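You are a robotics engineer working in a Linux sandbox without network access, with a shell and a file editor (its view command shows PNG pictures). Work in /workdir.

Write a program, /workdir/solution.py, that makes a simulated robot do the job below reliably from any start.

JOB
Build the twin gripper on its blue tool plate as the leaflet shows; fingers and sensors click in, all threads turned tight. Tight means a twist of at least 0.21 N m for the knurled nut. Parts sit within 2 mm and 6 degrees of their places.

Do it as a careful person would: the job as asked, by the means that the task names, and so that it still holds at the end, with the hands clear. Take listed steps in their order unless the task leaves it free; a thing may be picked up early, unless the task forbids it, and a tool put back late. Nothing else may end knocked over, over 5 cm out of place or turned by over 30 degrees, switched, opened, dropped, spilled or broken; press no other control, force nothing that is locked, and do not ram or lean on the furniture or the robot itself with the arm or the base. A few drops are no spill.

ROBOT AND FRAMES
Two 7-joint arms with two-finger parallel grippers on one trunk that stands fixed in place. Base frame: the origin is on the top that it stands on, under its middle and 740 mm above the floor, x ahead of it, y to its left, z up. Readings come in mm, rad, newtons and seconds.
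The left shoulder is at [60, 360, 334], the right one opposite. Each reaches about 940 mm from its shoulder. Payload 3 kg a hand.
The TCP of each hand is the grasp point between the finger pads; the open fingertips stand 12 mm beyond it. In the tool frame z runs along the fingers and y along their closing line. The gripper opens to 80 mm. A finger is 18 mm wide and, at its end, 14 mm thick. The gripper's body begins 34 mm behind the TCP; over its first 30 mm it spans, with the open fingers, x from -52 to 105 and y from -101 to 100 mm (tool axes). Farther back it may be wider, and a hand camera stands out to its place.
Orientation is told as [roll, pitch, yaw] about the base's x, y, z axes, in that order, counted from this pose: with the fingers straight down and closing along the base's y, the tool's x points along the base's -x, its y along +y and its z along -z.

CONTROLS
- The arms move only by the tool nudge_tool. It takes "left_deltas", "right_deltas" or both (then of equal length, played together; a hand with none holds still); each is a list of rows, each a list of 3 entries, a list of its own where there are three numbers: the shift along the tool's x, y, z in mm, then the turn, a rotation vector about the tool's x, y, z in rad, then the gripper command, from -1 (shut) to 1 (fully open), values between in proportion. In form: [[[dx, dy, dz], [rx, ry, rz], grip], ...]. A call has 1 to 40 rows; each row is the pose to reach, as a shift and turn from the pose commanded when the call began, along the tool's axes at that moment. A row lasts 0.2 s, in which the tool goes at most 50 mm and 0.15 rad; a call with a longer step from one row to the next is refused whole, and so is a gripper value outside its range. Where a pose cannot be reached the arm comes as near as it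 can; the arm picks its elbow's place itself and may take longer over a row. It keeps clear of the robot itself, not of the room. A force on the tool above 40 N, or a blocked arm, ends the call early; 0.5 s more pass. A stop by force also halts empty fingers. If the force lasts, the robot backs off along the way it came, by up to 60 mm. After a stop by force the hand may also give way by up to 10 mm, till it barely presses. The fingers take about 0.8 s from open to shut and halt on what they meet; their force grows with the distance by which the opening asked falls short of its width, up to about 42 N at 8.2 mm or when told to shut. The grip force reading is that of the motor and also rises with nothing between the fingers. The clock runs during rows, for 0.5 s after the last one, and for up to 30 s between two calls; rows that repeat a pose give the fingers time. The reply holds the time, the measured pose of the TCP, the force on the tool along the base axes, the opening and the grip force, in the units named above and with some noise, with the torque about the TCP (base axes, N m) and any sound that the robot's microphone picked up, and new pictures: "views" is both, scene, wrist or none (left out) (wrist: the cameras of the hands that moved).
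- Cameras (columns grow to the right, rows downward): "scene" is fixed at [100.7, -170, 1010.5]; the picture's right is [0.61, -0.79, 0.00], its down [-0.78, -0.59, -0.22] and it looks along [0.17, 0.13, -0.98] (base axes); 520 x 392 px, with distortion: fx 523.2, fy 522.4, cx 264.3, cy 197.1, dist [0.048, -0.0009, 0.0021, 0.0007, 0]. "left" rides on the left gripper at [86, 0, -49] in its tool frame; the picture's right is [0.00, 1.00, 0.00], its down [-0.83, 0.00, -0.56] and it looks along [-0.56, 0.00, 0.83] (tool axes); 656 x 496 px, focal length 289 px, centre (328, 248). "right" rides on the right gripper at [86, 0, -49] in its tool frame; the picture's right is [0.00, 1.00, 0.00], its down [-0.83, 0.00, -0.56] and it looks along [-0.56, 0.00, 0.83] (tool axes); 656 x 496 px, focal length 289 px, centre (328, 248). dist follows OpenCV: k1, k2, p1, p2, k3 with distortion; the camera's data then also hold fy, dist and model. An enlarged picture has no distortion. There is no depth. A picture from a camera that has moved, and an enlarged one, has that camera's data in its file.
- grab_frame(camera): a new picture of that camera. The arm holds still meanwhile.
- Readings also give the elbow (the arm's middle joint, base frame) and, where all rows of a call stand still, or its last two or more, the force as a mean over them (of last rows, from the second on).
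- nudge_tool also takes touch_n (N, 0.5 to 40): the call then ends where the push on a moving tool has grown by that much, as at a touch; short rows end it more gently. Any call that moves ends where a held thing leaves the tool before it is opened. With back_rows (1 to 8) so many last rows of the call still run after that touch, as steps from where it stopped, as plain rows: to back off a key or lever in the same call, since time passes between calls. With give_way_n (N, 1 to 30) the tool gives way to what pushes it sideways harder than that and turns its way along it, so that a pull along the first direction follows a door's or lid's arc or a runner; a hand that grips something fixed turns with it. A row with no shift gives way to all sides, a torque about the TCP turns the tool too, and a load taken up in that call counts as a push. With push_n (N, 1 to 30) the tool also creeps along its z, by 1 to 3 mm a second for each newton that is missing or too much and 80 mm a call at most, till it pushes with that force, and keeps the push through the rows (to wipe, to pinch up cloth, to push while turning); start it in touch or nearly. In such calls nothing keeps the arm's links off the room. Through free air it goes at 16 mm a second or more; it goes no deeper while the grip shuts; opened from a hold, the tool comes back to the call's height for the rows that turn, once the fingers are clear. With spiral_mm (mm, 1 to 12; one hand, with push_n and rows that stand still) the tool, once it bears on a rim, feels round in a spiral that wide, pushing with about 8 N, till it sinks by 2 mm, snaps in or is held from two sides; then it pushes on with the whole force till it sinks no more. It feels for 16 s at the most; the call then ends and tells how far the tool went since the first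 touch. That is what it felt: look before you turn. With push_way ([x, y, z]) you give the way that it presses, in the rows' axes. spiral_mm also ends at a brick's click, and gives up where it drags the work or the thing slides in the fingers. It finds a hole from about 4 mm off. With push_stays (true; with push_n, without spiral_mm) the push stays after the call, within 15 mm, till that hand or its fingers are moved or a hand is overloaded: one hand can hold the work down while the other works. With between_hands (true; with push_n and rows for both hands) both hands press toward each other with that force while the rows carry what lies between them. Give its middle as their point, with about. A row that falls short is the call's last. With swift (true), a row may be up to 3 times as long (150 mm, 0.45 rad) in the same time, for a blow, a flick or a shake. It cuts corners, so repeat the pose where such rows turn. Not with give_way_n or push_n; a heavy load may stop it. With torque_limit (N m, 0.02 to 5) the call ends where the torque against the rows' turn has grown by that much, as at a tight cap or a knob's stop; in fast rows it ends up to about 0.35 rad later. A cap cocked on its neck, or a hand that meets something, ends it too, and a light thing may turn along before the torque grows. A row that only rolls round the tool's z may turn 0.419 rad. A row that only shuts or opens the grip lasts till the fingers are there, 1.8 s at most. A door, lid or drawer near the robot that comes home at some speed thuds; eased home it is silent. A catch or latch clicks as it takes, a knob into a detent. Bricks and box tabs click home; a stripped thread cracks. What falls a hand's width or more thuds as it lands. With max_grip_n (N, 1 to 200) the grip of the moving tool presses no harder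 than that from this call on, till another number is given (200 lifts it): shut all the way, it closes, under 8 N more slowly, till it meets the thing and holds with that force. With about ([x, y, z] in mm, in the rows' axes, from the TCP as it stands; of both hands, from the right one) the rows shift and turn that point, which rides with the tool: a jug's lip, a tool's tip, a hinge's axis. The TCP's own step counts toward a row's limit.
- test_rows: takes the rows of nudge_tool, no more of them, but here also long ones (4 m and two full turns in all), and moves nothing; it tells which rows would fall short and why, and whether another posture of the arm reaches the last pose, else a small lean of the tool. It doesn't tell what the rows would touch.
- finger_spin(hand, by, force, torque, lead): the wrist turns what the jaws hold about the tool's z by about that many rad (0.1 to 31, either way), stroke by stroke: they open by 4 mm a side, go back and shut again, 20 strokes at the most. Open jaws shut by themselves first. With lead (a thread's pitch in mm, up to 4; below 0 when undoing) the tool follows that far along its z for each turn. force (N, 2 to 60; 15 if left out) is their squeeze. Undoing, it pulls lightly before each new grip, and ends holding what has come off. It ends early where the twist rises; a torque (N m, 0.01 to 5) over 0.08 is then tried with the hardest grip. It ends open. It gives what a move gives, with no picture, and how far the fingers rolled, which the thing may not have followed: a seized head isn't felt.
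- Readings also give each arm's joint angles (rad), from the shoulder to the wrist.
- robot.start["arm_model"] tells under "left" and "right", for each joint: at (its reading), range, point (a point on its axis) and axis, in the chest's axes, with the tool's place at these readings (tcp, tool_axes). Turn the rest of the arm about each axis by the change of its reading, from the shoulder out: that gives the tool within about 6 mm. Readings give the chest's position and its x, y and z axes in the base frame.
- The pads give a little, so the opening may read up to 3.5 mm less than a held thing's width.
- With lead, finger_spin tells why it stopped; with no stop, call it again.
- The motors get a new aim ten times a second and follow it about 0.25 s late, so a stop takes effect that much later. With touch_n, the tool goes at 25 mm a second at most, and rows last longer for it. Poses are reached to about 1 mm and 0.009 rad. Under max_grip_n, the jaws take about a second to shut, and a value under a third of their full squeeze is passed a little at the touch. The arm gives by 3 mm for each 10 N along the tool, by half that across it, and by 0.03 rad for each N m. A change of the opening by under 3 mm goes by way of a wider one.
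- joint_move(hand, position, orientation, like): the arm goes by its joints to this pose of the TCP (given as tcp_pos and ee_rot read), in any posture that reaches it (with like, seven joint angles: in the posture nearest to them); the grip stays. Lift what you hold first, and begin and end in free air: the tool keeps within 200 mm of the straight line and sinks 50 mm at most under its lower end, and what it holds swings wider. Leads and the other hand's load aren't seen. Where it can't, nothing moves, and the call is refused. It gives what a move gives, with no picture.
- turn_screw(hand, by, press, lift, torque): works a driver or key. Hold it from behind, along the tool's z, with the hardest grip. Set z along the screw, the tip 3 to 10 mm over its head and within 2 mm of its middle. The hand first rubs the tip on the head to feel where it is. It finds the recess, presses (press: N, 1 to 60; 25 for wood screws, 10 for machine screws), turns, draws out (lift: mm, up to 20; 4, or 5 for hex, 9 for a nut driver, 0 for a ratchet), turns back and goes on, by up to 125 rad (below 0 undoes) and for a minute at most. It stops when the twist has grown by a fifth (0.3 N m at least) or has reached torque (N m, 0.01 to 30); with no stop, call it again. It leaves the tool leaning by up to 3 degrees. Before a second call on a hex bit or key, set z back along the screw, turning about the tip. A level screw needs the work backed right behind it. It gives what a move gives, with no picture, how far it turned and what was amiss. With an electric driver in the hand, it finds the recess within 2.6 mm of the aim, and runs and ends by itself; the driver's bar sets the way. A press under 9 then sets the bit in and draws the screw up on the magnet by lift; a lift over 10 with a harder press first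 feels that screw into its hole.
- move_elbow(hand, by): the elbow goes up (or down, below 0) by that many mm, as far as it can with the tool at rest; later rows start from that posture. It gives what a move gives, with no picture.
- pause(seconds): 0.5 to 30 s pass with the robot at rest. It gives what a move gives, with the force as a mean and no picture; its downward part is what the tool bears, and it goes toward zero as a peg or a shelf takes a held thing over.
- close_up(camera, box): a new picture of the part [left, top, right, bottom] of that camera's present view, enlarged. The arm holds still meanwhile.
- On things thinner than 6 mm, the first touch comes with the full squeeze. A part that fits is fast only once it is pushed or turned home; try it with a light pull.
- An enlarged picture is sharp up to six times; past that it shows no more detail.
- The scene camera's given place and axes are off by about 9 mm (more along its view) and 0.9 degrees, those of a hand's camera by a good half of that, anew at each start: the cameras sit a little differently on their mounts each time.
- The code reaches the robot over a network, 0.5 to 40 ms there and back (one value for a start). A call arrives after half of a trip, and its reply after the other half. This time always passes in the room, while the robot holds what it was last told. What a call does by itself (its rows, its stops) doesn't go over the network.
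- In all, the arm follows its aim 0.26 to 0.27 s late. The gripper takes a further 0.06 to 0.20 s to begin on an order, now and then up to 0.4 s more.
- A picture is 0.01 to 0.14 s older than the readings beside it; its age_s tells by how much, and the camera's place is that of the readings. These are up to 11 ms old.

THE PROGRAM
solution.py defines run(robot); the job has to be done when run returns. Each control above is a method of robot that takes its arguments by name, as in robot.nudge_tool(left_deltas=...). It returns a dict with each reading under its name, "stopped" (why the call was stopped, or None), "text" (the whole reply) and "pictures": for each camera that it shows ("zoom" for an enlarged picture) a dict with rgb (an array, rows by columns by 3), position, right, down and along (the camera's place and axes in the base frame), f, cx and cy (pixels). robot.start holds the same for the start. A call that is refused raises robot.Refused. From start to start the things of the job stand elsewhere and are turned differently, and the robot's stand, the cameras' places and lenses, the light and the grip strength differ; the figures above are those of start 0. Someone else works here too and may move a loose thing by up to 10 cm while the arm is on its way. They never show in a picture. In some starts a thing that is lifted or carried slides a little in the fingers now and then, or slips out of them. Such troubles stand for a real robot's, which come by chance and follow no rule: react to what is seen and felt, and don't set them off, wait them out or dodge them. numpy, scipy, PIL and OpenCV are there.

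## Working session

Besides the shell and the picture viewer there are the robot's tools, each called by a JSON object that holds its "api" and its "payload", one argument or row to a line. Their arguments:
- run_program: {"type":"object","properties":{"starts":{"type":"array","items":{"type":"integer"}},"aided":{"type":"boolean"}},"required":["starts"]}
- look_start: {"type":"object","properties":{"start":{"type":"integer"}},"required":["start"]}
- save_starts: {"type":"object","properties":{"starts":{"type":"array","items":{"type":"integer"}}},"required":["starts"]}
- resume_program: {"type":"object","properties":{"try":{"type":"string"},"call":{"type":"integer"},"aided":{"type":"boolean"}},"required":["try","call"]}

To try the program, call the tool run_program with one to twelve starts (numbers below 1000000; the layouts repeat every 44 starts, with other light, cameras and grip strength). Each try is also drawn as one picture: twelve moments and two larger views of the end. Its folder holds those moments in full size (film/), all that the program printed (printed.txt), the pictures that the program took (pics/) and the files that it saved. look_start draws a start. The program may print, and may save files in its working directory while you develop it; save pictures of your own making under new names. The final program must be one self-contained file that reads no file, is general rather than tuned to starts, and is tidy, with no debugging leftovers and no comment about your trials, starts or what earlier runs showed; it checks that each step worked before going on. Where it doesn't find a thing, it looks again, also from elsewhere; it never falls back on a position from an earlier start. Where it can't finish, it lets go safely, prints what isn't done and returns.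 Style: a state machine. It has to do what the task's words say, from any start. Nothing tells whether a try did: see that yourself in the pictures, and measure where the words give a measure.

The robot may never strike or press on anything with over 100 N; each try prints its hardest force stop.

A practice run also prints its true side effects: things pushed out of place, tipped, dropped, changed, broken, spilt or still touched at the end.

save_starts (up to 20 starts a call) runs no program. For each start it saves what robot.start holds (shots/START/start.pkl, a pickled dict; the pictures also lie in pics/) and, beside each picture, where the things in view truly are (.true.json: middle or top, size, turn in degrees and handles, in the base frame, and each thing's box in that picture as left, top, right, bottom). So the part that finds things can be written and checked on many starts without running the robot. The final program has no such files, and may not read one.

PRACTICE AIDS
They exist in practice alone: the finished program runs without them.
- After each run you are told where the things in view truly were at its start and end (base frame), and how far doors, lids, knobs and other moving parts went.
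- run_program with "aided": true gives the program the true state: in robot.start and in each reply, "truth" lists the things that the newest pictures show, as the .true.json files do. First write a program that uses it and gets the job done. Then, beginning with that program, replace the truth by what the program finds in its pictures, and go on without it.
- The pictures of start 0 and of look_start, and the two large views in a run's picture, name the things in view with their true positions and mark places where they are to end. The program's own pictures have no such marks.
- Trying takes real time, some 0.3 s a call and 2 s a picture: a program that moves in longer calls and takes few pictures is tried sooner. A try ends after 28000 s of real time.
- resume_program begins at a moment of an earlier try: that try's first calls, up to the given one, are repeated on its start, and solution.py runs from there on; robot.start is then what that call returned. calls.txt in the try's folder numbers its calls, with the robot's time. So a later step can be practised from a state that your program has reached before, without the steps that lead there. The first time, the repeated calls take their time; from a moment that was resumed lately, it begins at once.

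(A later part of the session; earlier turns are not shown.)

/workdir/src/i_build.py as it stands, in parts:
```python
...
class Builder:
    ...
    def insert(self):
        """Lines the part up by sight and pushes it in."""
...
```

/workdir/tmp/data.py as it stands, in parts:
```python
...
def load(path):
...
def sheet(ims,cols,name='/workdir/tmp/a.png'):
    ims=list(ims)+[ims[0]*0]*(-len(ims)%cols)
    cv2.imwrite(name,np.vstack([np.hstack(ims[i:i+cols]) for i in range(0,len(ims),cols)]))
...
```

```bash
cd /workdir; awk '/knurled nut at/{f=1} f' runs/016_start6/log.txt | cut -c1-190
```

```text
   PLAN left knurled nut at [365.  51.   8.] lean 0 w28 open 41 m1.00 q[ 0.79  0.17  0.    2.62 -0.    0.36 -0.78] -> the knurled nut on the left m0.36 stroke 60
== approach call 93 t=172 real=332
== grip call 100 t=185 real=346
== deliver call 105 t=193 real=358
== insert call 108 t=197 real=367
      hold [-0.1 -0.1 -0.   0.  -0.2  0. ] s=0.74 true-est [ 0.4  0.1 -0.1] h [16.]
      plate d [0.5 1.1] -0.1 r=0.91
   mv#109  part-place [ 0.1  0.1 14.7] F [ 0.4 -0.6  0. ] Mz0.03 w26.6 sq29 
      hold [-0.5 -0.2 -0.   0.  -0.2  0. ] s=0.61 true-est [0.3 0.3 0.2] h [17.]
      plate d [ 0.3 -0. ] -0.1 r=0.91
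   mv#111  part-place [ 0.7  0.6 10.7] F [ 0.3  0.3 -0.9] Mz0.00 w26.6 sq29 
   mv#112 touch6 part-place [0.6 1.1 6.8] F [-0.4  1.1 -3.4] Mz-0.03 w26.6 sq29 row 4 (left): the force on the tool changed by as much as wa
== start_nut call 113 t=201 real=379
   mv#113 push_6 torqu0.1 part-place [0.7 0.6 6.6] F [-0.9  2.2  5. ] Mz0.00 w26.6 sq29 
   mv#114  part-place [0.7 0.6 6.6] F [ 0.8 -2.1  2.6] Mz-0.08 w26.6 sq29 
   mv#115  part-place [0.2 1.6 5.6] F [0.7 0.3 0.2] Mz-0.01 w34.7 sq0 
== screw call 116 t=205 real=389
      plate d [-1.7  0.2] -0.4 r=0.88
      seated knurled nut dz 6.80 r=0.84 true [26.0, 42.0] yaw -45.0
   mv#117  tool [ 0.8  0.6 -0.2  0.2  0.   0.1] F [-0.6 -0.5 -0.5] Mz-0.04 w34.7 sq0 
   mv#118 push_5 torqu0.1 tool [ 0.4  0.5  1.7  0.   0.2 -0.1] F [-0.4  0.1  0.6] Mz0.01 w34.8 sq0 
== screw call 119 t=220 real=417
      plate d [ 0.8 -0.4] -0.0 r=0.91
      seated knurled nut dz 6.30 r=0.75 true [26.0, 42.0] yaw 74.0
   mv#120  tool [ 0.5  0.2  0.7 -0.   0.2  0. ] F [0.1 0.3 0.4] Mz-0.01 w34.8 sq0 
   mv#121 push_5 torqu0.1 tool [ 0.5  0.4  1.9  0.  -0.2  0.3] F [-0.1  0.1 -0.8] Mz0.00 w34.8 sq0 
== screw call 122 t=235 real=447
      plate d [-0.2 -0.2] -0.0 r=0.92
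      seated knurled nut dz 5.47 r=0.71 true [25.0, 41.0] yaw -166.0
   mv#123  tool [-0.1  0.2 -0.2 -0.1  0.3  0.1] F [-1.2  0.2  0.6] Mz-0.01 w34.8 sq0 
   mv#124 push_5 torqu0.1 tool [-0.3 -0.1  2.3  0.1  0.2  0.1] F [-0.5  0.6 -0.7] Mz-0.01 w34.8 sq0 
== screw call 125 t=249 real=477
      plate d [ 0.  -0.3] 0.2 r=0.92
      seated knurled nut dz 4.75 r=0.74 true [24.0, 40.0] yaw -46.0
   mv#126  tool [ 0.  -0.2 -0.3 -0.4  0.1 -0. ] F [-0.2 -0.3 -0.4] Mz-0.01 w34.8 sq0 
   mv#127 push_5 torqu0.1 tool [ 0.7  0.3  1.4 -0.2  0.1 -0. ] F [-0.4 -0.3  0.1] Mz-0.01 w34.8 sq0 
== screw call 128 t=262 real=506
      plate d [ 0.5 -0.2] 0.0 r=0.92
      seated knurled nut dz 3.75 r=0.79 true [23.0, 39.0] yaw 74.0
   mv#129  tool [-0.8 -0.2 -0.1 -0.2  0.1  0.2] F [-0.1 -0.6  0.6] Mz-0.03 w34.8 sq0 
   mv#130 push_5 torqu0.1 tool [-0.5 -0.1  1.7  0.1  0.   0.3] F [ 0.3 -0.3  0.2] Mz-0.02 w34.7 sq0 
== screw call 131 t=275 real=536
      plate d [-0.2  0.2] 0.1 r=0.93
      seated knurled nut dz 2.88 r=0.74 true [22.0, 38.0] yaw -166.0
   mv#132  tool [ 0.1 -0.  -0.  -0.3  0.3  0.2] F [ 0.1 -0.1 -0.3] Mz0.02 w34.7 sq0 
   mv#133 push_5 torqu0.1 tool [-0.1  0.1  1.1 -0.2  0.3 -0.3] F [ 0.  -0.3 -0.5] Mz0.01 w34.7 sq0 
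== screw call 134 t=290 real=574
      plate d [ 0.  -0.4] -0.0 r=0.93
      seated knurled nut dz 2.23 r=0.78 true [21.0, 37.0] yaw -46.0
   mv#135  tool [ 0.2 -0.1  1.  -0.2  0.3  0.3] F [ 0.   1.4 -0.1] Mz0.01 w34.7 sq0 
   mv#136 push_5 torqu0.1 tool [ 0.5 -0.   1.9  0.1  0.   0.3] F [-0.5 -0.3  0.1] Mz0.01 w34.8 sq0 
== screw call 137 t=304 real=611
      plate d [0.  0.4] 0.0 r=0.92
      seated knurled nut dz 1.18 r=0.77 true [21.0, 37.0] yaw 74.0
   mv#138  tool [-0.6 -0.3  1.2 -0.4  0.3  0.3] F [0.1 0.3 1. ] Mz0.01 w34.8 sq0 
   mv#139 push_5 torqu0.1 tool [-0.8 -0.4  2.9 -0.1  0.3 31.5] F [-0.1 -2.  -0.2] Mz0.05 w27.0 sq12 row 24 (left): the torque grew by the amount asked; the comm
== tighten call 140 t=313 real=637
   mv#140  tool [-0.7 -0.5  1.7 -0.1  0.3 31.5] F [-0.6  0.1  0.2] Mz0.00 w35.1 sq0 
      plate d [-0.5 -0.6] 0.9 r=0.87
      seated knurled nut dz 0.73 r=0.00 true [20.0, 36.0] yaw -78.0
   mv#142  tool [ 0.9  0.4  0.2 -0.1  0.1  0.1] F [ 0.3 -0.1 -0.4] Mz-0.05 w35.1 sq0 
   mv#143  tool [ 0.9  0.   0.3 -0.   0.1  0.1] F [ 0.  -0.7  0.3] Mz-0.04 w26.8 sq29 
   mv#144 push_15 tool [ 0.9  0.1  0.5 -0.1  0.2  0.3] F [-2.   4.3 14.8] Mz-0.05 w26.7 sq29 
   mv#145 torqu0.3 tool [ 0.8  0.4  0.8 -0.1  0.3  2.4] F [-2.8  5.2 14.1] Mz0.10 w26.7 sq28 
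   mv#146 torqu0.3 tool [ 0.8  0.4  0.9 -0.   0.3  4.7] F [-2.2  4.5 11. ] Mz0.05 w26.7 sq30 
   mv#147 torqu0.3 tool [ 0.7  0.5  0.9 -0.   0.3  6.7] F [-3.2  3.2 12.7] Mz0.12 w26.7 sq29 
   mv#148 torqu0.3 tool [ 0.8  0.6  1.  -0.1  0.3  9.1] F [-3.8  2.9 12.2] Mz0.08 w26.7 sq29 
   mv#149 torqu0.3 tool [ 0.8  0.6  1.1 -0.   0.3 11.3] F [-1.   4.3 12.2] Mz0.18 w26.7 sq29 
   mv#150 torqu0.3 tool [ 0.8  0.7  1.2 -0.   0.3 13.7] F [-1.4  3.7 12.5] Mz0.11 w26.7 sq28 
   mv#151 torqu0.3 tool [ 0.8  0.7  1.3 -0.2  0.4 15.7] F [-1.3  4.5 12. ] Mz0.23 w26.7 sq29 
   mv#152 torqu0.3 tool [ 0.9  0.8  1.4 -0.2  0.4 18. ] F [ 0.   0.9 11.4] Mz0.31 w26.7 sq29 
== release call 153 t=333 real=691
   mv#153  tool [ 0.9  0.8  1.4 -0.2  0.4 18.1] F [-0.9  1.7  3.3] Mz0.17 w26.7 sq29 
   mv#154  tool [ 0.9  0.8  1.4 -0.2  0.3 18.3] F [-0.5  1.1  2.3] Mz0.17 w26.7 sq29 
   mv#155  tool [ 0.9  0.8  1.5 -0.1  0.3 18.8] F [-0.1  0.7 -0.5] Mz0.01 w34.6 sq0 
   mv#156  tool [  1.7  -1.  -51.8  -0.2   0.4  18.7] F [ 0.1  0.1 -0.1] Mz-0.03 w34.6 sq0 
      plate d [0.3 0.2] -0.4 r=0.90
      seated knurled nut dz -0.19 r=0.89 true [20.0, 36.0] yaw -90.0
== choose call 158 t=338 real=700
   PLAN left sleeve sensor at [ 402. -229.   29.] lean 0 w14 open 27 m1.00 q[ 1.05  0.65  0.    1.67 -0.    0.81 -0.79] -> the sleeve sensor on the left m0.63 stroke 0
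== approach call 158 t=338 real=704
== grip call 162 t=346 real=712
== deliver call 167 t=354 real=724
== insert call 169 t=358 real=734
      hold [ 0.1 -0.1 -0.   0.  -0.1  0. ] s=0.77 true-est [-0.8 -0.2 -0. ] h [58.]
      plate d [ 0.3 -0.1] 0.1 r=0.94
   mv#170  part-place [-0.4 -0.3 16.5] F [-0.3  0.   0.1] Mz-0.02 w13.6 sq29 
      hold [-0.  -0.1 -0.   0.  -0.2  0. ] s=0.74 true-est [-0.5 -0.1 -0.2] h [58.]
      plate d [-0.2  0.2] 0.0 r=0.94
   mv#172  part-place [ 0.2  0.1 10.8] F [-0.6 -0.8  0.1] Mz-0.04 w13.6 sq29 
   mv#173 touch26 part-place [0.1 0.8 0.1] F [-1.   0.8  1.9] Mz-0.01 w13.6 sq29 row 24 (left): the force on the tool changed by as much as w heard: snap
== release call 174 t=366 real=753
   mv#174  part-place [ 0.4 -0.5 -0.1] F [-0.1  1.  -0.3] Mz0.01 w21.1 sq0 
   mv#175  tool [ -0.5   0.5 -53.9  -0.    0.4   0.3] F [0.  0.5 0. ] Mz-0.01 w21.1 sq0 
      plate d [-0.4 -0.8] 0.2 r=0.92
      seated sleeve sensor dz -0.53 r=0.88 true [4.0, 62.0] yaw 153.0
== choose call 177 t=368 real=758
   PLAN left vee finger at [ 371. -275.   26.] lean 0 w16 open 29 m0.77 q[ 1.12  0.71  0.    1.56 -0.    0.87 -2.73] -> the vee finger on the left m1.00 stroke 0
== approach call 177 t=368 real=760
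== grip call 180 t=375 real=767
== deliver call 185 t=382 real=777
== insert call 186 t=386 real=784
      hold [-0.  -0.2  2.1  0.1 -1.5 -0. ] s=0.79 true-est [-0.7  0.7 -0. ] h [53.]
      plate d [-0.3  0.8] -0.2 r=0.92
   mv#187  part-place [-0.8  0.1 17.2] F [ 0.5 -0.3  0.2] Mz0.01 w15.3 sq29 
      hold [ 1.2 -0.1  0.   0.  -0.2 -0. ] s=0.76 true-est [-1.1 -0.2 -1.5] h [54.]
      plate d [ 0.2 -0.3] -0.0 r=0.92
   mv#189  part-place [-0.2  0.8 12.1] F [ 0.1 -0.3 -0.4] Mz0.01 w15.3 sq29 
   mv#190 touch26 part-place [-0.1  0.3  1.6] F [-0.8  1.   1.3] Mz0.00 w15.3 sq30 row 23 (left): the force on the tool changed by as much as w heard: snap
== release call 191 t=394 real=802
   mv#191  part-place [-0.2  0.3  1.5] F [-0.3  1.2  1. ] Mz0.01 w23.2 sq0 
   mv#192  tool [  0.3   0.8 -57.5  -0.1   0.5  -0.1] F [ 0.6 -0.4  1. ] Mz0.00 w23.2 sq0 
      plate d [-0.3 -0.3] 0.2 r=0.91
      seated vee finger dz 0.20 r=0.90 true [61.0, 114.0] yaw -90.0
== choose call 194 t=396 real=806
   PLAN right flat finger at [ 378. -477.   26.] lean 0 w16 open 29 m0.75 q[-0.35 -0.09 -0.    2.91 -0.    0.33 -0.21] -> the flat finger on the left m0.32 stroke 0
== approach call 194 t=396 real=807
== grip call 200 t=406 real=818
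== deliver call 205 t=414 real=829
== insert call 206 t=416 real=835
      hold [-0.8  0.1  0.  -0.  -0.2  0. ] s=0.79 true-est [ 0.2 -1.2 -0.2] h [53.]
      plate d [-0.6 -1. ] -0.1 r=0.90
   mv#207  part-place [ 0.2  0.4 16.2] F [-0.6  0.6 -0.7] Mz0.05 w15.5 sq29 
      hold [-0.8  0.1  0.   0.  -0.3 -0. ] s=0.79 true-est [ 0.2 -1.9 -0. ] h [54.]
      plate d [-0.3 -0.1] 0.0 r=0.90
   mv#209  part-place [-0.3 -0.2 12.7] F [-0.7 -0.6 -0.3] Mz0.00 w15.5 sq29 
   mv#210 touch26 part-place [-0.3 -0.3  0.3] F [ 0.1 -0.4  0.2] Mz0.02 w15.5 sq29 row 26 (right): the force on the tool changed by as much as 
== release call 211 t=424 real=859
   mv#211  part-place [ 0.1 -1.3  0.2] F [ 0.7 -0.3 -0.9] Mz0.02 w22.8 sq0  heard: snap
   mv#212  tool [  1.3   0.3 -55.6  -0.2   0.4   0.2] F [-0.3  0.3  0. ] Mz0.01 w22.8 sq0 
      plate d [ 1.4 -0.5] 0.0 r=0.90
      seated flat finger dz 0.37 r=0.89 true [61.0, 114.0] yaw -90.0
== choose call 214 t=427 real=865
== inspect call 214 t=427 real=865
== finish call 214 t=427 real=865
   !! not done: the centring bush on the right
   !! not done: the gripper body on the right
   !! not done: the knurled nut on the right
   !! not done: the sleeve sensor on the right
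   !! not done: the vee finger on the right
   !! not done: the flat finger on the right
```

```bash
cd /workdir && grep -h "mv#21[01]" runs/016_start6/log.txt; for s in 0 12 8; do echo "--- $s"; grep "PLAN\|!!\|LOST\|heard" runs/016_start$s/log.txt | grep -v "not done" | sed 's/q\[.*\] ->/->/; s/: the force on the tool.*heard/ heard/' | cut -c1-170; done
```

```text
   mv#210 touch26 part-place [-0.3 -0.3  0.3] F [ 0.1 -0.4  0.2] Mz0.02 w15.5 sq29 row 26 (right): the force on the tool changed by as much as 
   mv#211  part-place [ 0.1 -1.3  0.2] F [ 0.7 -0.3 -0.9] Mz0.02 w22.8 sq0  heard: snap
--- 0
   PLAN left centring bush at [ 449. -141.   10.] lean 0 w12 open 25 m0.57 -> the centring bush on the left m0.42 stroke 0
   !! grip: the fingers did not get the centring bush
   PLAN right centring bush at [ 418. -221.   10.] lean 0 w12 open 25 m0.63 -> the centring bush on the left m0.42 stroke 0
   PLAN right gripper body at [379. 147.  29.] lean 0 w46 open 59 m0.88 -> the gripper body on the left m0.96 stroke 0
   PLAN right knurled nut at [258. 120.   8.] lean 0 w28 open 41 m1.00 -> the knurled nut on the left m0.36 stroke 60
   LOST tool plate [336. -82.  35.]
   !! tighten: the plate is not where it was
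   LOST tool plate [336. -82.  35.]
   PLAN left knurled nut at [117. -68.  13.] lean 23 w28 open 41 m0.24 -> [432. 150.] m1.00 stroke 0
   PLAN left knurled nut at [432. 146.   8.] lean 0 w28 open 41 m1.00 -> the knurled nut on the left m0.36 stroke 60
   LOST knurled nut [112. -68.   8.]
   !! tighten: the plate has moved
--- 12
   PLAN left centring bush at [ 191. -210.   10.] lean 0 w12 open 25 m0.42 -> the centring bush on the left m0.42 stroke 0
   PLAN right gripper body at [404. 175.  29.] lean 0 w28 open 41 m0.98 -> the gripper body on the left m0.84 stroke 0
   PLAN left knurled nut at [220.   3.   8.] lean 0 w28 open 41 m0.83 -> the knurled nut on the left m0.36 stroke 60
   LOST gripper body [200.  85.  29.]
   PLAN left knurled nut at [220.   3.   8.] lean 0 w28 open 41 m0.99 -> the knurled nut on the left m0.36 stroke 60
   PLAN left sleeve sensor at [ 342. -243.   36.] lean 0 w14 open 27 m0.99 -> the sleeve sensor on the left m0.63 stroke 0
   !! deliver: stopped (left hand): the held thing left the tool; the commanded pose is now the measured one
   PLAN left sleeve sensor at [ 249. -169.   29.] lean 0 w14 open 27 m1.00 -> the sleeve sensor on the left m0.63 stroke 0
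   mv#189 touch26 part-place [ 0.  -0.4  0.2] F [-1.   2.   0.8] Mz-0.03 w13.6 sq23 row 23 (left) heard: snap
   PLAN left vee finger at [ 392. -204.   26.] lean 0 w16 open 29 m0.93 -> the vee finger on the left m0.91 stroke 0
   mv#206 touch26 part-place [-1.1 -0.5 -1.1] F [-0.4  1.2  0.9] Mz0.02 w15.5 sq23 row 27 (left) heard: snap
   PLAN left flat finger at [ 136. -232.   26.] lean 23 w8 open 21 m0.50 -> [ 480. -274.] m1.00 stroke 0
   LOST flat finger [ 480. -274.   26.]
   PLAN right flat finger at [ 404. -408.   26.] lean 15 w8 open 21 m0.42 -> [402. 270.] m1.00 stroke 0
   !! approach: no free way for the left arm
   PLAN right flat finger at [ 404. -408.   26.] lean 15 w8 open 21 m0.42 -> [402. 270.] m1.00 stroke 0
   LOST flat finger [402. 270.  26.]
   !! finish: no free way for the right arm
   !! finish: no free way for the right arm
   !! finish: no free way for the right arm
   !! finish: no free way for the right arm
--- 8
   PLAN right centring bush at [285. 209.  10.] lean 0 w12 open 25 m0.69 -> the centring bush on the left m0.42 stroke 0
   PLAN right gripper body at [308. 112.  29.] lean 0 w46 open 59 m0.89 -> the gripper body on the left m0.96 stroke 0
   PLAN right knurled nut at [ 440. -183.    8.] lean 0 w28 open 41 m0.33 -> the knurled nut on the left m0.44 stroke 60
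   PLAN left sleeve sensor at [177.  14.  29.] lean 0 w14 open 27 m0.30 -> the sleeve sensor on the left m0.63 stroke 0
   LOST tool plate [324. -49.  35.]
   !! insert: the plate is not where it was
   LOST tool plate [324. -49.  35.]
   LOST tool plate [324. -49.  35.]
   LOST tool plate [324. -49.  35.]
   LOST tool plate [324. -49.  35.]
   !! deliver: stopped (left hand): the held thing left the tool; the commanded pose is now the measured one
   PLAN left sleeve sensor at [ 229. -392.   29.] lean 45 w14 open 27 m0.48 -> [186. 204.] m1.00 stroke 0
   PLAN right sleeve sensor at [187. 204.  29.] lean 0 w14 open 27 m0.76 -> the sleeve sensor on the left m0.55 stroke 0
   mv#707 touch26 part-place [ 0.6  0.5 -4.2] F [-4.3 -4.9 19.3] Mz-0.01 w13.4 sq20  heard: snap
   PLAN right vee finger at [ 438. -341.   27.] lean 0 w16 open 29 m0.81 -> the vee finger on the left m0.91 stroke 0
   mv#728 touch26 part-place [ 0.9  0.6 -3.6] F [-2.5 -1.1 19.2] Mz0.04 w15.7 sq21  heard: snap
   PLAN right flat finger at [ 395. -218.   26.] lean 0 w16 open 29 m0.70 -> the flat finger on the left m0.32 stroke 0
   mv#749 touch26 part-place [ 0.6  1.2 -4.3] F [-3.4 -2.6 19.8] Mz-0.09 w15.7 sq20  heard: snap
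```

```bash
cd /workdir && awk '/knurled nut at/{f=1} f' runs/016_start0/log.txt | sed 's/the force on the tool changed.*/touch/; s/the torque grew.*/torque/' | cut -c1-150 | head -120
```

```text
   PLAN right knurled nut at [258. 120.   8.] lean 0 w28 open 41 m1.00 q[ 1.18  0.33 -0.    2.33  0.    0.48 -0.92] -> the knurled nut on the left m0.
== approach call 90 t=168 real=330
== grip call 93 t=174 real=336
== deliver call 98 t=181 real=346
== insert call 99 t=184 real=354
      hold [-0.2  0.1 -0.  -0.  -0.1 -0. ] s=0.70 true-est [ 0.3 -0.1  0.3] h [17.]
      plate d [0.6 0.7] -0.4 r=0.90
   mv#100  part-place [ 0.3  1.  16.3] F [ 0.4  0.3 -0.1] Mz-0.01 w26.4 sq42 
      hold [-0.5 -0.1 -0.   0.  -0.3  0. ] s=0.54 true-est [ 0.9 -0.2  0.5] h [17.]
      plate d [-0.4  0.9] 0.4 r=0.89
   mv#102  part-place [ 0.5 -0.7  9.2] F [ 0.9 -0.4 -0.2] Mz-0.03 w26.4 sq42 
   mv#103 touch6 part-place [-0.3 -0.2  6.3] F [ 0.3 -0.2  0. ] Mz-0.02 w26.4 sq42 row 5 (right): touch
== start_nut call 104 t=189 real=368
   mv#104 push_6 torqu0.1 part-place [-0.1  0.6  6.1] F [-1.8 -1.1  6.2] Mz0.00 w26.4 sq42 
   mv#105  part-place [-0.1  0.6  6.1] F [-0.5  0.1 -0.9] Mz0.01 w26.4 sq42 
   mv#106  part-place [-0.1  0.6  6. ] F [-0.2 -0.1 -0.1] Mz0.00 w35.4 sq0 
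== screw call 107 t=193 real=377
      plate d [-0.3 -0.4] -0.1 r=0.87
      seated knurled nut dz 6.79 r=0.87 true [26.0, 42.0] yaw -9.0
   mv#108  tool [-0.5 -0.4  0.7 -0.4  0.5 -0.3] F [-0.3 -0.3  0.1] Mz-0.01 w35.4 sq0 
   mv#109 push_5 torqu0.1 tool [-0.1 -0.8  2.2 -0.3  0.6 -0.5] F [ 0.  -0.2 -0.3] Mz0.03 w34.9 sq0 
== screw call 110 t=207 real=405
      plate d [-0.1  0.8] -0.2 r=0.92
      seated knurled nut dz 6.00 r=0.76 true [25.0, 41.0] yaw 111.0
   mv#111  tool [-0.3  0.1 -0.5 -0.3  0.1 -0. ] F [ 0.   0.1 -0.4] Mz0.00 w34.9 sq0 
   mv#112 push_5 torqu0.1 tool [0.1 0.1 0.8 0.1 0.  0.2] F [ 0.5 -0.1  0.1] Mz0.03 w34.9 sq0 
== screw call 113 t=220 real=431
      plate d [0.3 0.3] 0.3 r=0.91
      seated knurled nut dz 5.03 r=0.72 true [25.0, 41.0] yaw -129.0
   mv#114  tool [ 0.6 -0.6 -0.  -0.4  0.1  0.1] F [-0.1 -0.3 -0.6] Mz0.01 w34.9 sq0 
   mv#115 push_5 torqu0.1 tool [-0.2 -0.3  1.4 -0.4  0.  -0.1] F [-0.3  0.3  0.2] Mz-0.01 w34.9 sq0 
== screw call 116 t=233 real=458
      plate d [0.3 1.1] 0.3 r=0.91
      seated knurled nut dz 4.31 r=0.70 true [24.0, 40.0] yaw -9.0
   mv#117  tool [ 0.3 -0.   0.5  0.1  0.4 -0.1] F [-0.3  0.3  0.6] Mz0.00 w34.9 sq0 
   mv#118 push_5 torqu0.1 tool [ 0.5  0.5  2.1  0.1  0.3 -0.2] F [-0.7 -0.1  1.1] Mz-0.01 w34.9 sq0 
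== screw call 119 t=247 real=487
      plate d [0.8 0.2] -0.4 r=0.89
      seated knurled nut dz 3.48 r=0.78 true [23.0, 39.0] yaw 112.0
   mv#120  tool [-0.3 -0.1  0.   0.1  0.3  0.3] F [-0.2 -0.7 -0.9] Mz0.00 w34.9 sq0 
   mv#121 push_5 torqu0.1 tool [-0.6 -0.5  1.1 -0.1  0.4  0.3] F [-1.1  0.7 -0.1] Mz-0.02 w34.9 sq0 
== screw call 122 t=261 real=519
      plate d [0.3 0.8] 0.3 r=0.92
      seated knurled nut dz 2.82 r=0.75 true [22.0, 38.0] yaw -129.0
   mv#123  tool [-0.3  0.1  0.4 -0.1 -0.1 -0.1] F [ 0.   0.2 -0.5] Mz0.03 w34.9 sq0 
   mv#124 push_5 torqu0.1 tool [-0.4  0.7  2.  -0.2  0.1  0. ] F [-0.3  0.2  0.3] Mz0.00 w35.1 sq0 
== screw call 125 t=274 real=557
      plate d [0.7 0.5] -0.1 r=0.89
      seated knurled nut dz 1.74 r=0.76 true [21.0, 37.0] yaw -9.0
   mv#126  tool [ 0.5  0.1 -0.4 -0.2  0.1  0. ] F [-0.3  0.1  0.4] Mz0.01 w35.1 sq0 
   mv#127 push_5 torqu0.1 tool [ 0.5 -0.5  1.2  0.   0.1 -0.4] F [ 0.1 -0.6  0.8] Mz0.04 w35.2 sq0 
== screw call 128 t=288 real=594
      plate d [0.5 1.2] 0.1 r=0.92
      seated knurled nut dz 0.79 r=0.77 true [20.0, 36.0] yaw 112.0
   mv#129  tool [-1.   0.5  0.3  0.   0.1 -0.1] F [-1.   0.4 -1. ] Mz0.02 w35.2 sq0 
   mv#130 push_5 torqu0.1 tool [-0.9  0.4  2.5  0.   0.4 18.2] F [ 0.6 -1.   0.1] Mz-0.01 w27.0 sq9 row 24 (right): torque
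== tighten call 131 t=298 real=621
   mv#131  tool [-0.7  0.4  2.5  0.   0.4 18.2] F [ 0.3 -0.4 -0.5] Mz0.05 w35.1 sq0 
      plate d [1.4 0.8] 0.5 r=0.67
      seated knurled nut dz 0.00 r=0.00 true [20.0, 36.0] yaw -28.0
   mv#133  tool [ 0.1 -0.1  0.1 -0.   0.4  0.2] F [ 0.3 -0.3 -0.2] Mz-0.03 w35.1 sq0 
   mv#134  tool [ 0.3 -0.4  0.  -0.   0.4  0.2] F [-1.2  0.7  0. ] Mz0.01 w26.9 sq42 
   mv#135 push_15 tool [ 0.3 -0.4  0.  -0.   0.4  0.2] F [-1.6 -3.3 15.1] Mz-0.01 w26.9 sq42 
   mv#136 torqu0.3 tool [ 0.4 -0.3  0.  -0.   0.3  2.2] F [-0.7 -2.8 15.6] Mz0.15 w26.9 sq42 
   mv#137 torqu0.3 tool [ 0.4 -0.3  0.1 -0.   0.4  4.5] F [-0.9 -3.9 14. ] Mz0.11 w26.9 sq42 
   mv#138 torqu0.3 tool [ 0.5 -0.2  0.1 -0.   0.4  6.6] F [-1.8 -2.  17.2] Mz0.17 w26.9 sq42 
   mv#139 torqu0.3 tool [ 0.6 -0.3  0.2 -0.   0.1  9. ] F [-2.3 -2.  14.7] Mz0.14 w26.9 sq42 
   mv#140 torqu0.3 tool [ 0.6 -0.3  0.2 -0.   0.2 11.2] F [-2.1 -1.9 14.7] Mz0.24 w26.9 sq42 
   mv#141 torqu0.3 tool [ 0.8 -0.2  0.5 -0.1  0.3 13.6] F [-0.5 -2.6 12.9] Mz0.09 w26.9 sq42 
   mv#142 torqu0.3 tool [ 0.9  0.1  0.6 -0.1  0.6 15.7] F [-1.  -0.5 11.8] Mz0.05 w26.9 sq42 
   mv#143 torqu0.3 tool [ 1.   0.1  0.9 -0.1  0.3 18. ] F [-0.1  0.3 13.3] Mz0.18 w26.9 sq42 
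   mv#144 torqu0.3 tool [ 0.7  0.3  1.2 -0.1  0.3 20.4] F [1.1 0.5 9.8] Mz0.09 w26.9 sq42 
   mv#145 torqu0.3 tool [ 0.9  0.3  1.3 -0.2  0.4 22.5] F [-0.2 -3.  10.3] Mz0.10 w26.9 sq42 
   mv#146 torqu0.3 tool [ 0.7  0.3  1.5  0.   0.5 25. ] F [-0.3  1.2  9.7] Mz0.10 w26.8 sq42 
   mv#147 torqu0.3 tool [ 0.5  0.1  2.   0.   0.5 27.7] F [0.2 1.1 7.1] Mz0.01 w26.5 sq42 
   mv#148 torqu0.3 tool [ 0.5  0.1  2.1 -0.   0.1 29.8] F [-1.9 -0.7  6.3] Mz-0.01 w26.5 sq42 
   mv#149 torqu0.3 tool [ 0.6  0.2  2.3 -0.   0.2 31.9] F [0.1 0.4 7.9] Mz0.23 w26.5 sq42 
   mv#150 torqu0.3 tool [ 0.6  0.4  2.3 -0.2  0.2 33.8] F [ 0.7 -0.3  0.2] Mz-0.02 w26.5 sq42 row 3 (right): torque
   mv#151 torqu0.3 tool [ 0.5  0.   2.4 -0.1  0.3 35.7] F [-0.4  1.5  1.7] Mz0.14 w26.5 sq43 
   mv#152 torqu0.3 tool [ 0.5  0.1  2.2 -0.2  0.3 38.1] F [ 0.2 -0.5 -0.4] Mz-0.01 w26.5 sq42 
   mv#153 torqu0.3 tool [ 0.7 -0.3  2.1 -0.3  0.5 40.3] F [0.5 1.3 0.4] Mz0.10 w26.5 sq42 
   mv#154 torqu0.3 tool [ 1.2 -0.5  2.1 -0.1  0.3 42.6] F [ 0.2  0.7 -0.8] Mz0.14 w26.5 sq42 
   mv#155 torqu0.3 tool [ 1.1 -0.1  2.1 -0.   0.4 45. ] F [-0.3 -1.1  3. ] Mz0.15 w26.5 sq42 
   mv#156 torqu0.3 tool [ 0.2 -0.2  2.  -0.2  0.4 47. ] F [ 0.4 -0.5  0.6] Mz0.21 w26.5 sq43 
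   mv#157 torqu0.3 tool [ 0.7 -0.7  2.  -0.2  0.5 49.6] F [-1.6  0.3  2.1] Mz0.18 w26.5 sq42 
   mv#158 torqu0.3 tool [ 0.2  0.   1.9 -0.3  0.5 51.6] F [ 0.   2.1 -0.5] Mz0.18 w26.5 sq42 
   mv#159 torqu0.3 tool [ 0.2 -0.2  1.9  0.1  0.4 53.9] F [ 0.9  1.1 -0.1] Mz0.16 w26.5 sq42 
   mv#160 torqu0.3 tool [ 0.  -0.5  1.9 -0.1  0.4 56.3] F [-0.7  0.3  1.6] Mz0.21 w26.5 sq42 
   mv#161 torqu0.3 tool [ 0.5 -0.3  1.9 -0.1  0.6 58.4] F [0.4 0.9 3.7] Mz0.27 w26.5 sq43 
== tighten call 162 t=354 real=777
   mv#162  tool [ 0.5 -0.2  1.9 -0.1  0.4 58.6] F [ 0.  -0.9 -0.8] Mz0.21 w26.5 sq42 
   mv#163  tool [ 0.3 -0.2  2.1 -0.1  0.4 59. ] F [0.1 0.6 0.2] Mz0.02 w35.7 sq0 
   LOST tool plate [336. -82.  35.]
      plate d [0. 0.] 0.0 r=0.00
   !! tighten: the plate is not where it was
== recover call 165 t=356 real=783
== choose call 167 t=359 real=786
== find call 167 t=359 real=786
   LOST tool plate [336. -82.  35.]
== choose call 173 t=368 real=799
   PLAN left knurled nut at [117. -68.  13.] lean 23 w28 open 41 m0.24 q[ 0.56  0.33  0.76  2.44  0.08  0.74 -2.4 ] -> [432. 150.] m1.00 stroke 0
== approach call 173 t=368 real=819
== grip call 178 t=400 real=854
== deliver call 183 t=409 real=868
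== set_down call 185 t=412 real=875
      hold [ 0.7  0.1  1.6 -0.  -0.7 -0. ] s=0.68 true-est [-0.7 -5.9 -1.8] h [17.]
   mv#186  part-place [-0.1  0.6  8.3] F [ 0.1 -0.2  0.2] Mz0.02 w25.9 sq42 
   mv#187 touch2.5 part-place [ 0.5 -0.   2.7] F [-1.1 -0.2  0.1] Mz-0.01 w25.9 sq42 row 11 (left): touch
   mv#188  part-place [ 0.5 -0.   2.6] F [ 0.1 -0.4  0. ] Mz0.01 w40.9 sq0 
   mv#189  tool [-29.1  -1.3 -73.6   0.    0.7   0.1] F [ 0.7  0.9 -0.2] Mz0.02 w40.9 sq0 
== choose call 191 t=419 real=889
   PLAN left knurled nut at [432. 146.   8.] lean 0 w28 open 41 m1.00 q[ 0.52  0.16  0.    2.63 -0.    0.36 -0.79] -> the knurled nut on the left m0.3
== approach call 191 t=419 real=890
== grip call 194 t=423 real=895
== deliver call 199 t=431 real=904
== insert call 202 t=435 real=913
      hold [ 0.1  0.2 -0.  -0.  -0.1 -0. ] s=0.74 true-est [-0.3  0.5 -0.9] h [16.]
      plate d [0.8 1.3] -0.1 r=0.87
   mv#203  part-place [-0.6 -1.9 16.5] F [-1.2  0.8  4.5] Mz-0.05 w26.8 sq42 
      hold [-0.3  0.2 -0.  -0.  -0.2 -0. ] s=0.74 true-est [-0.1 -0.3 -0.3] h [16.]
```

```bash
cd /workdir && awk '/knurled nut at/{f=1} f' runs/016_start8/log.txt | sed 's/the force on the tool changed.*/touch/; s/the torque grew.*/torque/' | cut -c1-130 > tmp/l8.txt; grep -n "^==" tmp/l8.txt | awk '{print $2,$4,$5}' | tr '\n' ';' | cut -c1-1800; echo; grep "seated knurled" tmp/l8.txt | awk '{print $5,$NF}' | tr '\n' ';'; echo; awk '/== tighten/{n++} n==1' tmp/l8.txt | head -34;  awk '/== tighten/{n++} n==2' tmp/l8.txt | grep -o "Mz[-0-9.]*" | tr '\n' ' '; grep "plate d" tmp/l8.txt | tr -s ' ' | cut -c10-40 | tr '\n' ';'
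```

```text
approach 79 t=144;grip 82 t=149;deliver 87 t=156;insert 90 t=162;start_nut 95 t=166;screw 99 t=171;screw 102 t=187;screw 105 t=201;screw 108 t=216;screw 111 t=230;screw 114 t=244;screw 117 t=259;screw 120 t=274;tighten 123 t=282;tighten 154 t=334;tighten 187 t=387;tighten 219 t=439;tighten 252 t=494;tighten 285 t=548;tighten 318 t=602;tighten 350 t=653;tighten 383 t=706;tighten 416 t=759;tighten 450 t=813;tighten 482 t=865;tighten 515 t=919;tighten 548 t=972;tighten 582 t=1026;release 608 t=1068;choose 614 t=1073;approach 614 t=1073;grip 621 t=1089;deliver 626 t=1096;insert 627 t=1099;recover 628 t=1099;choose 630 t=1102;find 630 t=1102;choose 636 t=1110;find 636 t=1110;choose 646 t=1119;find 646 t=1119;choose 656 t=1130;find 656 t=1130;choose 666 t=1139;deliver 666 t=1139;recover 668 t=1147;choose 669 t=1148;find 669 t=1148;choose 675 t=1156;approach 675 t=1156;grip 678 t=1177;deliver 683 t=1184;set_down 684 t=1188;choose 690 t=1196;approach 690 t=1196;grip 696 t=1210;deliver 701 t=1217;insert 703 t=1223;release 708 t=1232;choose 713 t=1236;approach 713 t=1236;grip 717 t=1242;deliver 722 t=1250;insert 724 t=1254;release 729 t=1263;choose 735 t=1269;approach 735 t=1269;grip 738 t=1276;deliver 743 t=1283;insert 745 t=1289;release 750 t=1298;choose 756 t=1303;inspect 756 t=1303;finish 756 t=1303;

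6.48 -11.0;5.80 102.0;4.83 -138.0;3.85 -18.0;3.15 102.0;2.05 -138.0;1.45 -18.0;0.53 102.0;0.00 -28.0;0.15 -44.0;0.22 -47.0;-0.08 -49.0;-0.05 -51.0;0.12 -53.0;0.24 -55.0;0.07 -56.0;0.09 -57.0;0.07 -59.0;0.08 -59.0;0.08 -61.0;0.01 -61.0;0.08 -63.0;-0.02 -63.0;-0.10 -64.0;
== tighten call 123 t=282 real=586
   mv#123  tool [-0.   0.3  4.5  0.  -0.2 17.5] F [ 0.1  0.7 -0.2] Mz0.03 w35.5 sq0 
      plate d [-0.4 -0. ] -0.2 r=0.89
      seated knurled nut dz 0.00 r=0.00 true [20.0, 36.0] yaw -28.0
   mv#125  tool [-0.  -0.4 -0.4  0.  -0.1  0.2] F [ 0.8 -0.4  0.6] Mz0.00 w35.5 sq0 
   mv#126  tool [ 0.1 -0.2 -0.2  0.  -0.1  0.2] F [0.4 0.1 1.2] Mz0.02 w27.0 sq20 
   mv#127 push_15 tool [ 0.3 -0.5  0.3  0.   0.   0.2] F [-2.  -5.9 16.6] Mz-0.01 w27.0 sq20 
   mv#128 torqu0.3 tool [ 0.8 -0.5  0.3 -0.1  0.2  2.3] F [-1.3 -5.5 15.7] Mz0.03 w26.8 sq19 
   mv#129 torqu0.3 tool [ 1.2 -0.2  0.2 -0.   0.1  4.5] F [ 1.2 -4.5 15.8] Mz0.04 w26.5 sq20 
   mv#130 torqu0.3 tool [ 1.6 -0.1  0.2 -0.   0.1  6.9] F [ 0.8 -3.4 14.9] Mz0.08 w26.5 sq20 
   mv#131 torqu0.3 tool [ 1.9 -0.2  0.3  0.1  0.4  9.1] F [ 0.5 -4.1 14.7] Mz0.10 w26.8 sq20 
   mv#132 torqu0.3 tool [ 2.  -0.2  0.3  0.1  0.3 11.4] F [-0.1 -3.2 15.1] Mz0.09 w26.8 sq20 
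   mv#133 torqu0.3 tool [ 1.9 -0.1  0.3 -0.1  0.5 13.9] F [ 2.5 -1.3 13.4] Mz0.06 w26.8 sq20 
   mv#134 torqu0.3 tool [ 1.9 -0.1  0.3 -0.1  0.4 15.9] F [ 0.1 -3.3 16.4] Mz0.10 w26.8 sq20 
   mv#135 torqu0.3 tool [ 1.9 -0.1  0.3 -0.   0.3 18.2] F [ 0.3 -3.9 16.1] Mz0.10 w26.8 sq20 
   mv#136 torqu0.3 tool [ 1.9 -0.   0.3 -0.   0.2 20.4] F [ 0.4 -5.3 16.6] Mz0.11 w26.8 sq19 
   mv#137 torqu0.3 tool [ 1.9 -0.   0.3  0.1  0.3 22.6] F [ 2.9 -2.1 15. ] Mz0.26 w26.8 sq19 
   mv#138 torqu0.3 tool [ 1.9 -0.   0.3 -0.   0.2 24.9] F [ 2.3 -3.4 15.2] Mz0.26 w26.6 sq20 
   mv#139 torqu0.3 tool [ 1.7  0.   0.3  0.   0.2 27.2] F [ 3.9 -3.2 14. ] Mz0.18 w26.7 sq20 
   mv#140 torqu0.3 tool [ 1.7  0.   0.3  0.1  0.1 29.8] F [ 1.9 -3.3 14.2] Mz0.15 w27.0 sq20 
   mv#141 torqu0.3 tool [ 1.3 -0.1  0.3  0.   0.4 31.9] F [ 1.5 -3.4 15.9] Mz0.13 w26.9 sq20 
   mv#142 torqu0.3 tool [ 1.4 -0.   0.3  0.   0.3 33.9] F [ 1.1 -3.7 14.8] Mz0.15 w27.1 sq20 
   mv#143 torqu0.3 tool [ 1.3 -0.1  0.3  0.   0.3 36.7] F [ 0.8 -3.7 15.5] Mz0.17 w27.1 sq20 
   mv#144 torqu0.3 tool [ 1.3 -0.1  0.3 -0.   0.1 38.9] F [ 1.2 -2.6 15. ] Mz0.15 w27.1 sq20 
   mv#145 torqu0.3 tool [ 1.3  0.   0.3 -0.   0.4 41.2] F [ 0.4 -5.  15.7] Mz0.12 w27.1 sq20 
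   mv#146 torqu0.3 tool [ 1.2 -0.   0.3  0.   0.3 43. ] F [ 1.1 -2.9 15.8] Mz0.12 w27.1 sq20 
   mv#147 torqu0.3 tool [ 0.9  0.2  0.2 -0.1  0.2 45.8] F [-1.1 -5.2 14.9] Mz0.08 w27.0 sq20 
   mv#148 torqu0.3 tool [ 0.8 -0.   0.1 -0.   0.1 48.2] F [-0.3 -3.5 15.9] Mz0.01 w26.8 sq20 
   mv#149 torqu0.3 tool [ 0.8  0.1  0.1  0.   0.3 50.5] F [ 1.2 -3.7 15.8] Mz0.04 w26.7 sq20 
   mv#150 torqu0.3 tool [ 0.9  0.3  0.1 -0.   0.5 52.5] F [ 1.6 -4.4 14.5] Mz0.15 w26.3 sq20 
   mv#151 torqu0.3 tool [ 0.9  0.3  0.1 -0.   0.3 54.7] F [-1.4 -5.8 16.7] Mz0.06 w26.3 sq20 
   mv#152 torqu0.3 tool [ 0.9  0.   0.1 -0.   0.3 56.8] F [ 0.7 -3.6 16. ] Mz0.13 w26.3 sq20 
   mv#153 torqu0.3 tool [ 0.7 -0.2  0.1 -0.   0.4 59.5] F [ 1.1 -3.1 15.4] Mz0.15 w26.8 sq20 
Mz0.12 Mz0.11 Mz0.00 Mz0.02 Mz-0.02 Mz0.10 Mz0.17 Mz0.16 Mz0.10 Mz0.17 Mz0.11 Mz0.08 Mz0.06 Mz0.06 Mz0.05 Mz0.01 Mz0.14 Mz0.16 Mz0.21 Mz0.12 Mz0.11 Mz0.16 Mz0.12 Mz0.17 Mz0.11 Mz0.11 Mz0.07 Mz0.04 Mz0.05 Mz0.06 Mz0.10 Mz0.21 [-0.2 0.1] -0.2 r=0.91;[ 0.2 -0.5] 0.0 r=0.90;[-1.3 0.4] -0.2 r=0.89;[-0.3 -0.2] 0.0 r=0.92;[0.5 0.4] -0.0 r=0.92;[-0.1 0.1] -0.1 r=0.92;[-0.6 -0.2] -0.1 r=0.92;[-0.1 0.1] 0.0 r=0.92;[ 0.3 -0.6] -0.2 r=0.92;[-0.5 0.5] -0.1 r=0.93;[-0.4 -0. ] -0.2 r=0.89;[-1.3 -0.7] -0.6 r=0.88;[-1.3 -1.9] -0.8 r=0.88;[-0.4 -0.4] -0.2 r=0.87;[-0.5 -1.2] -0.4 r=0.88;[-1.5 -1.1] -0.8 r=0.88;[-1.1 -0.8] -0.6 r=0.89;[-0.6 -0.3] -0.4 r=0.89;[-0.6 -0.1] -0.3 r=0.88;[-0.9 -0.8] -0.6 r=0.89;[-0.8 0. ] -0.3 r=0.88;[-0.9 -1.1] -0.6 r=0.88;[-0.9 -1.1] -0.3 r=0.89;[-1.6 -1.3] -0.7 r=0.89;[-0.6 -1.3] -0.3 r=0.89;[-0.7 -1.2] -0.4 r=0.88;[-0. 0.] 0.0 r=0.00;[ 0.5 -1. ] -0.0 r=0.91;[-0.2 -0. ] -0.2 r=0.91;[-0.2 -0.1] 0.4 r=0.87;[0.5 0.1] -0.2 r=0.89;[-0.2 0. ] 0.0 r=0.88;[0.6 0.4] -0.0 r=0.88;[ 0.3 -0.4] -0.1 r=0.89;[-0. 0.3] 0.0 r=0.90;[ 0.8 -0.6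] -0.1 r=0.88;
```

```bash
cd /workdir && ls runs/016_start8 runs/016_start8/film; python - <<'E'
import pickle,glob
L=pickle.load(open('runs/016_start8/log.pkl','rb'))
for n in (124,155,188,613):
    print(n,L[n][0],[t for t in L[n][2].get('truth') or [] if 'nut' in t['name'] or 'plate' in t['name']])
for f in sorted(glob.glob('runs/01[3-6]_*/log.pkl')):
    L=pickle.load(open(f,'rb'))
    sq=[(r['left_grasp_force'],r['right_grasp_force']) for n,k,r,t in L[:30] if isinstance(r,dict) and 'left_grasp_force' in r and r['left_grip_width']<1 and r['right_grip_width']<1]
    print(f.split('/')[1],sq[-1:] , end='; ')
E
```

```text
runs/016_start8:
calls.txt
film
film.png
log.pkl
log.txt
mounts.pkl
pics
printed.txt
scene.pkl
solution.py

runs/016_start8/film:
00_0s.png
01_38s.png
02_101s.png
03_150s.png
04_230s.png
05_322s.png
06_444s.png
07_610s.png
08_836s.png
09_978s.png
10_1145s.png
11_1310s.png
124 grab_frame [{'name': 'tool plate', 'centre': [336.0, -65.0, 14.0], 'size': [180.0, 120.0, 27.0], 'yaw': -93.0, 'tilt': 0, 'foot_top_z': [0.0, 27.0]}, {'name': 'knurled nut', 'centre': [305.0, 341.0, 8.0], 'size': [28.0, 28.0, 16.0], 'yaw': 171.0, 'tilt': 0, 'foot_top_z': [0.0, 16.0]}, {'name': 'knurled nut', 'centre': [297.0, -11.0, 28.0], 'size': [28.0, 28.0, 16.0], 'yaw': -28.0, 'tilt': 0, 'foot_top_z': [20.0, 36.0]}]
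155 nudge_tool [{'name': 'tool plate', 'centre': [335.0, -63.0, 14.0], 'size': [180.0, 120.0, 27.0], 'yaw': -94.0, 'tilt': 0, 'foot_top_z': [0.0, 27.0]}, {'name': 'knurled nut', 'centre': [305.0, 341.0, 8.0], 'size': [28.0, 28.0, 16.0], 'yaw': 171.0, 'tilt': 0, 'foot_top_z': [0.0, 16.0]}, {'name': 'knurled nut', 'centre': [296.0, -9.0, 28.0], 'size': [28.0, 28.0, 16.0], 'yaw': -44.0, 'tilt': 0, 'foot_top_z': [20.0, 36.0]}]
188 nudge_tool [{'name': 'tool plate', 'centre': [333.0, -62.0, 14.0], 'size': [180.0, 120.0, 27.0], 'yaw': -94.0, 'tilt': 0, 'foot_top_z': [0.0, 27.0]}, {'name': 'knurled nut', 'centre': [305.0, 341.0, 8.0], 'size': [28.0, 28.0, 16.0], 'yaw': 171.0, 'tilt': 0, 'foot_top_z': [0.0, 16.0]}, {'name': 'knurled nut', 'centre': [295.0, -7.0, 28.0], 'size': [28.0, 28.0, 16.0], 'yaw': -47.0, 'tilt': 0, 'foot_top_z': [20.0, 36.0]}]
613 grab_frame [{'name': 'tool plate', 'centre': [324.0, -49.0, 14.0], 'size': [180.0, 120.0, 27.0], 'yaw': -100.0, 'tilt': 0, 'foot_top_z': [0.0, 27.0]}, {'name': 'knurled nut', 'centre': [305.0, 341.0, 8.0], 'size': [28.0, 28.0, 16.0], 'yaw': 171.0, 'tilt': 0, 'foot_top_z': [0.0, 16.0]}, {'name': 'knurled nut', 'centre': [292.0, 10.0, 28.0], 'size': [28.0, 28.0, 16.0], 'yaw': -64.0, 'tilt': 0, 'foot_top_z': [20.0, 36.0]}]
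013_start0 [(32.0, 21.4)]; 013_start19 [(23.8, 24.3)]; 013_start30 [(14.7, 16.5)]; 014_start12 [(17.4, 18.4)]; 014_start13 [(20.9, 19.5)]; 014_start16 [(21.3, 20.7)]; 014_start19 [(23.8, 24.7)]; 014_start21 [(27.6, 26.9)]; 014_start38 [(31.8, 22.7)]; 014_start4 [(28.4, 25.4)]; 014_start40 [(18.2, 27.4)]; 014_start46 [(25.1, 25.6)]; 014_start47 [(18.1, 15.2)]; 015_start0 [(32.3, 21.0)]; 015_start12 [(17.5, 17.5)]; 016_start0 [(31.8, 21.2)]; 016_start12 [(17.7, 18.0)]; 016_start6 [(22.4, 15.5)]; 016_start8 [(15.7, 14.8)]; 
```

```bash
cd /workdir && python - <<'E'
import sys; sys.path.insert(0,'tmp')
from data import *
ims=[]
for run,ns in (('016_start8',(120,124,155)),('016_start6',(137,)),('016_start0',(132,164))):
    arms,views,T=load(run)
    vs={v.n:v for v in views}
    ims+=[cv2.resize(vs[n].rgb[::-1,::-1,::-1],None,fx=0.75,fy=0.75,interpolation=cv2.INTER_AREA) for n in ns]
sheet(ims,3)
E
```

```text
Traceback (most recent call last):
  File "<stdin>", line 7, in <module>
KeyError: 155
```

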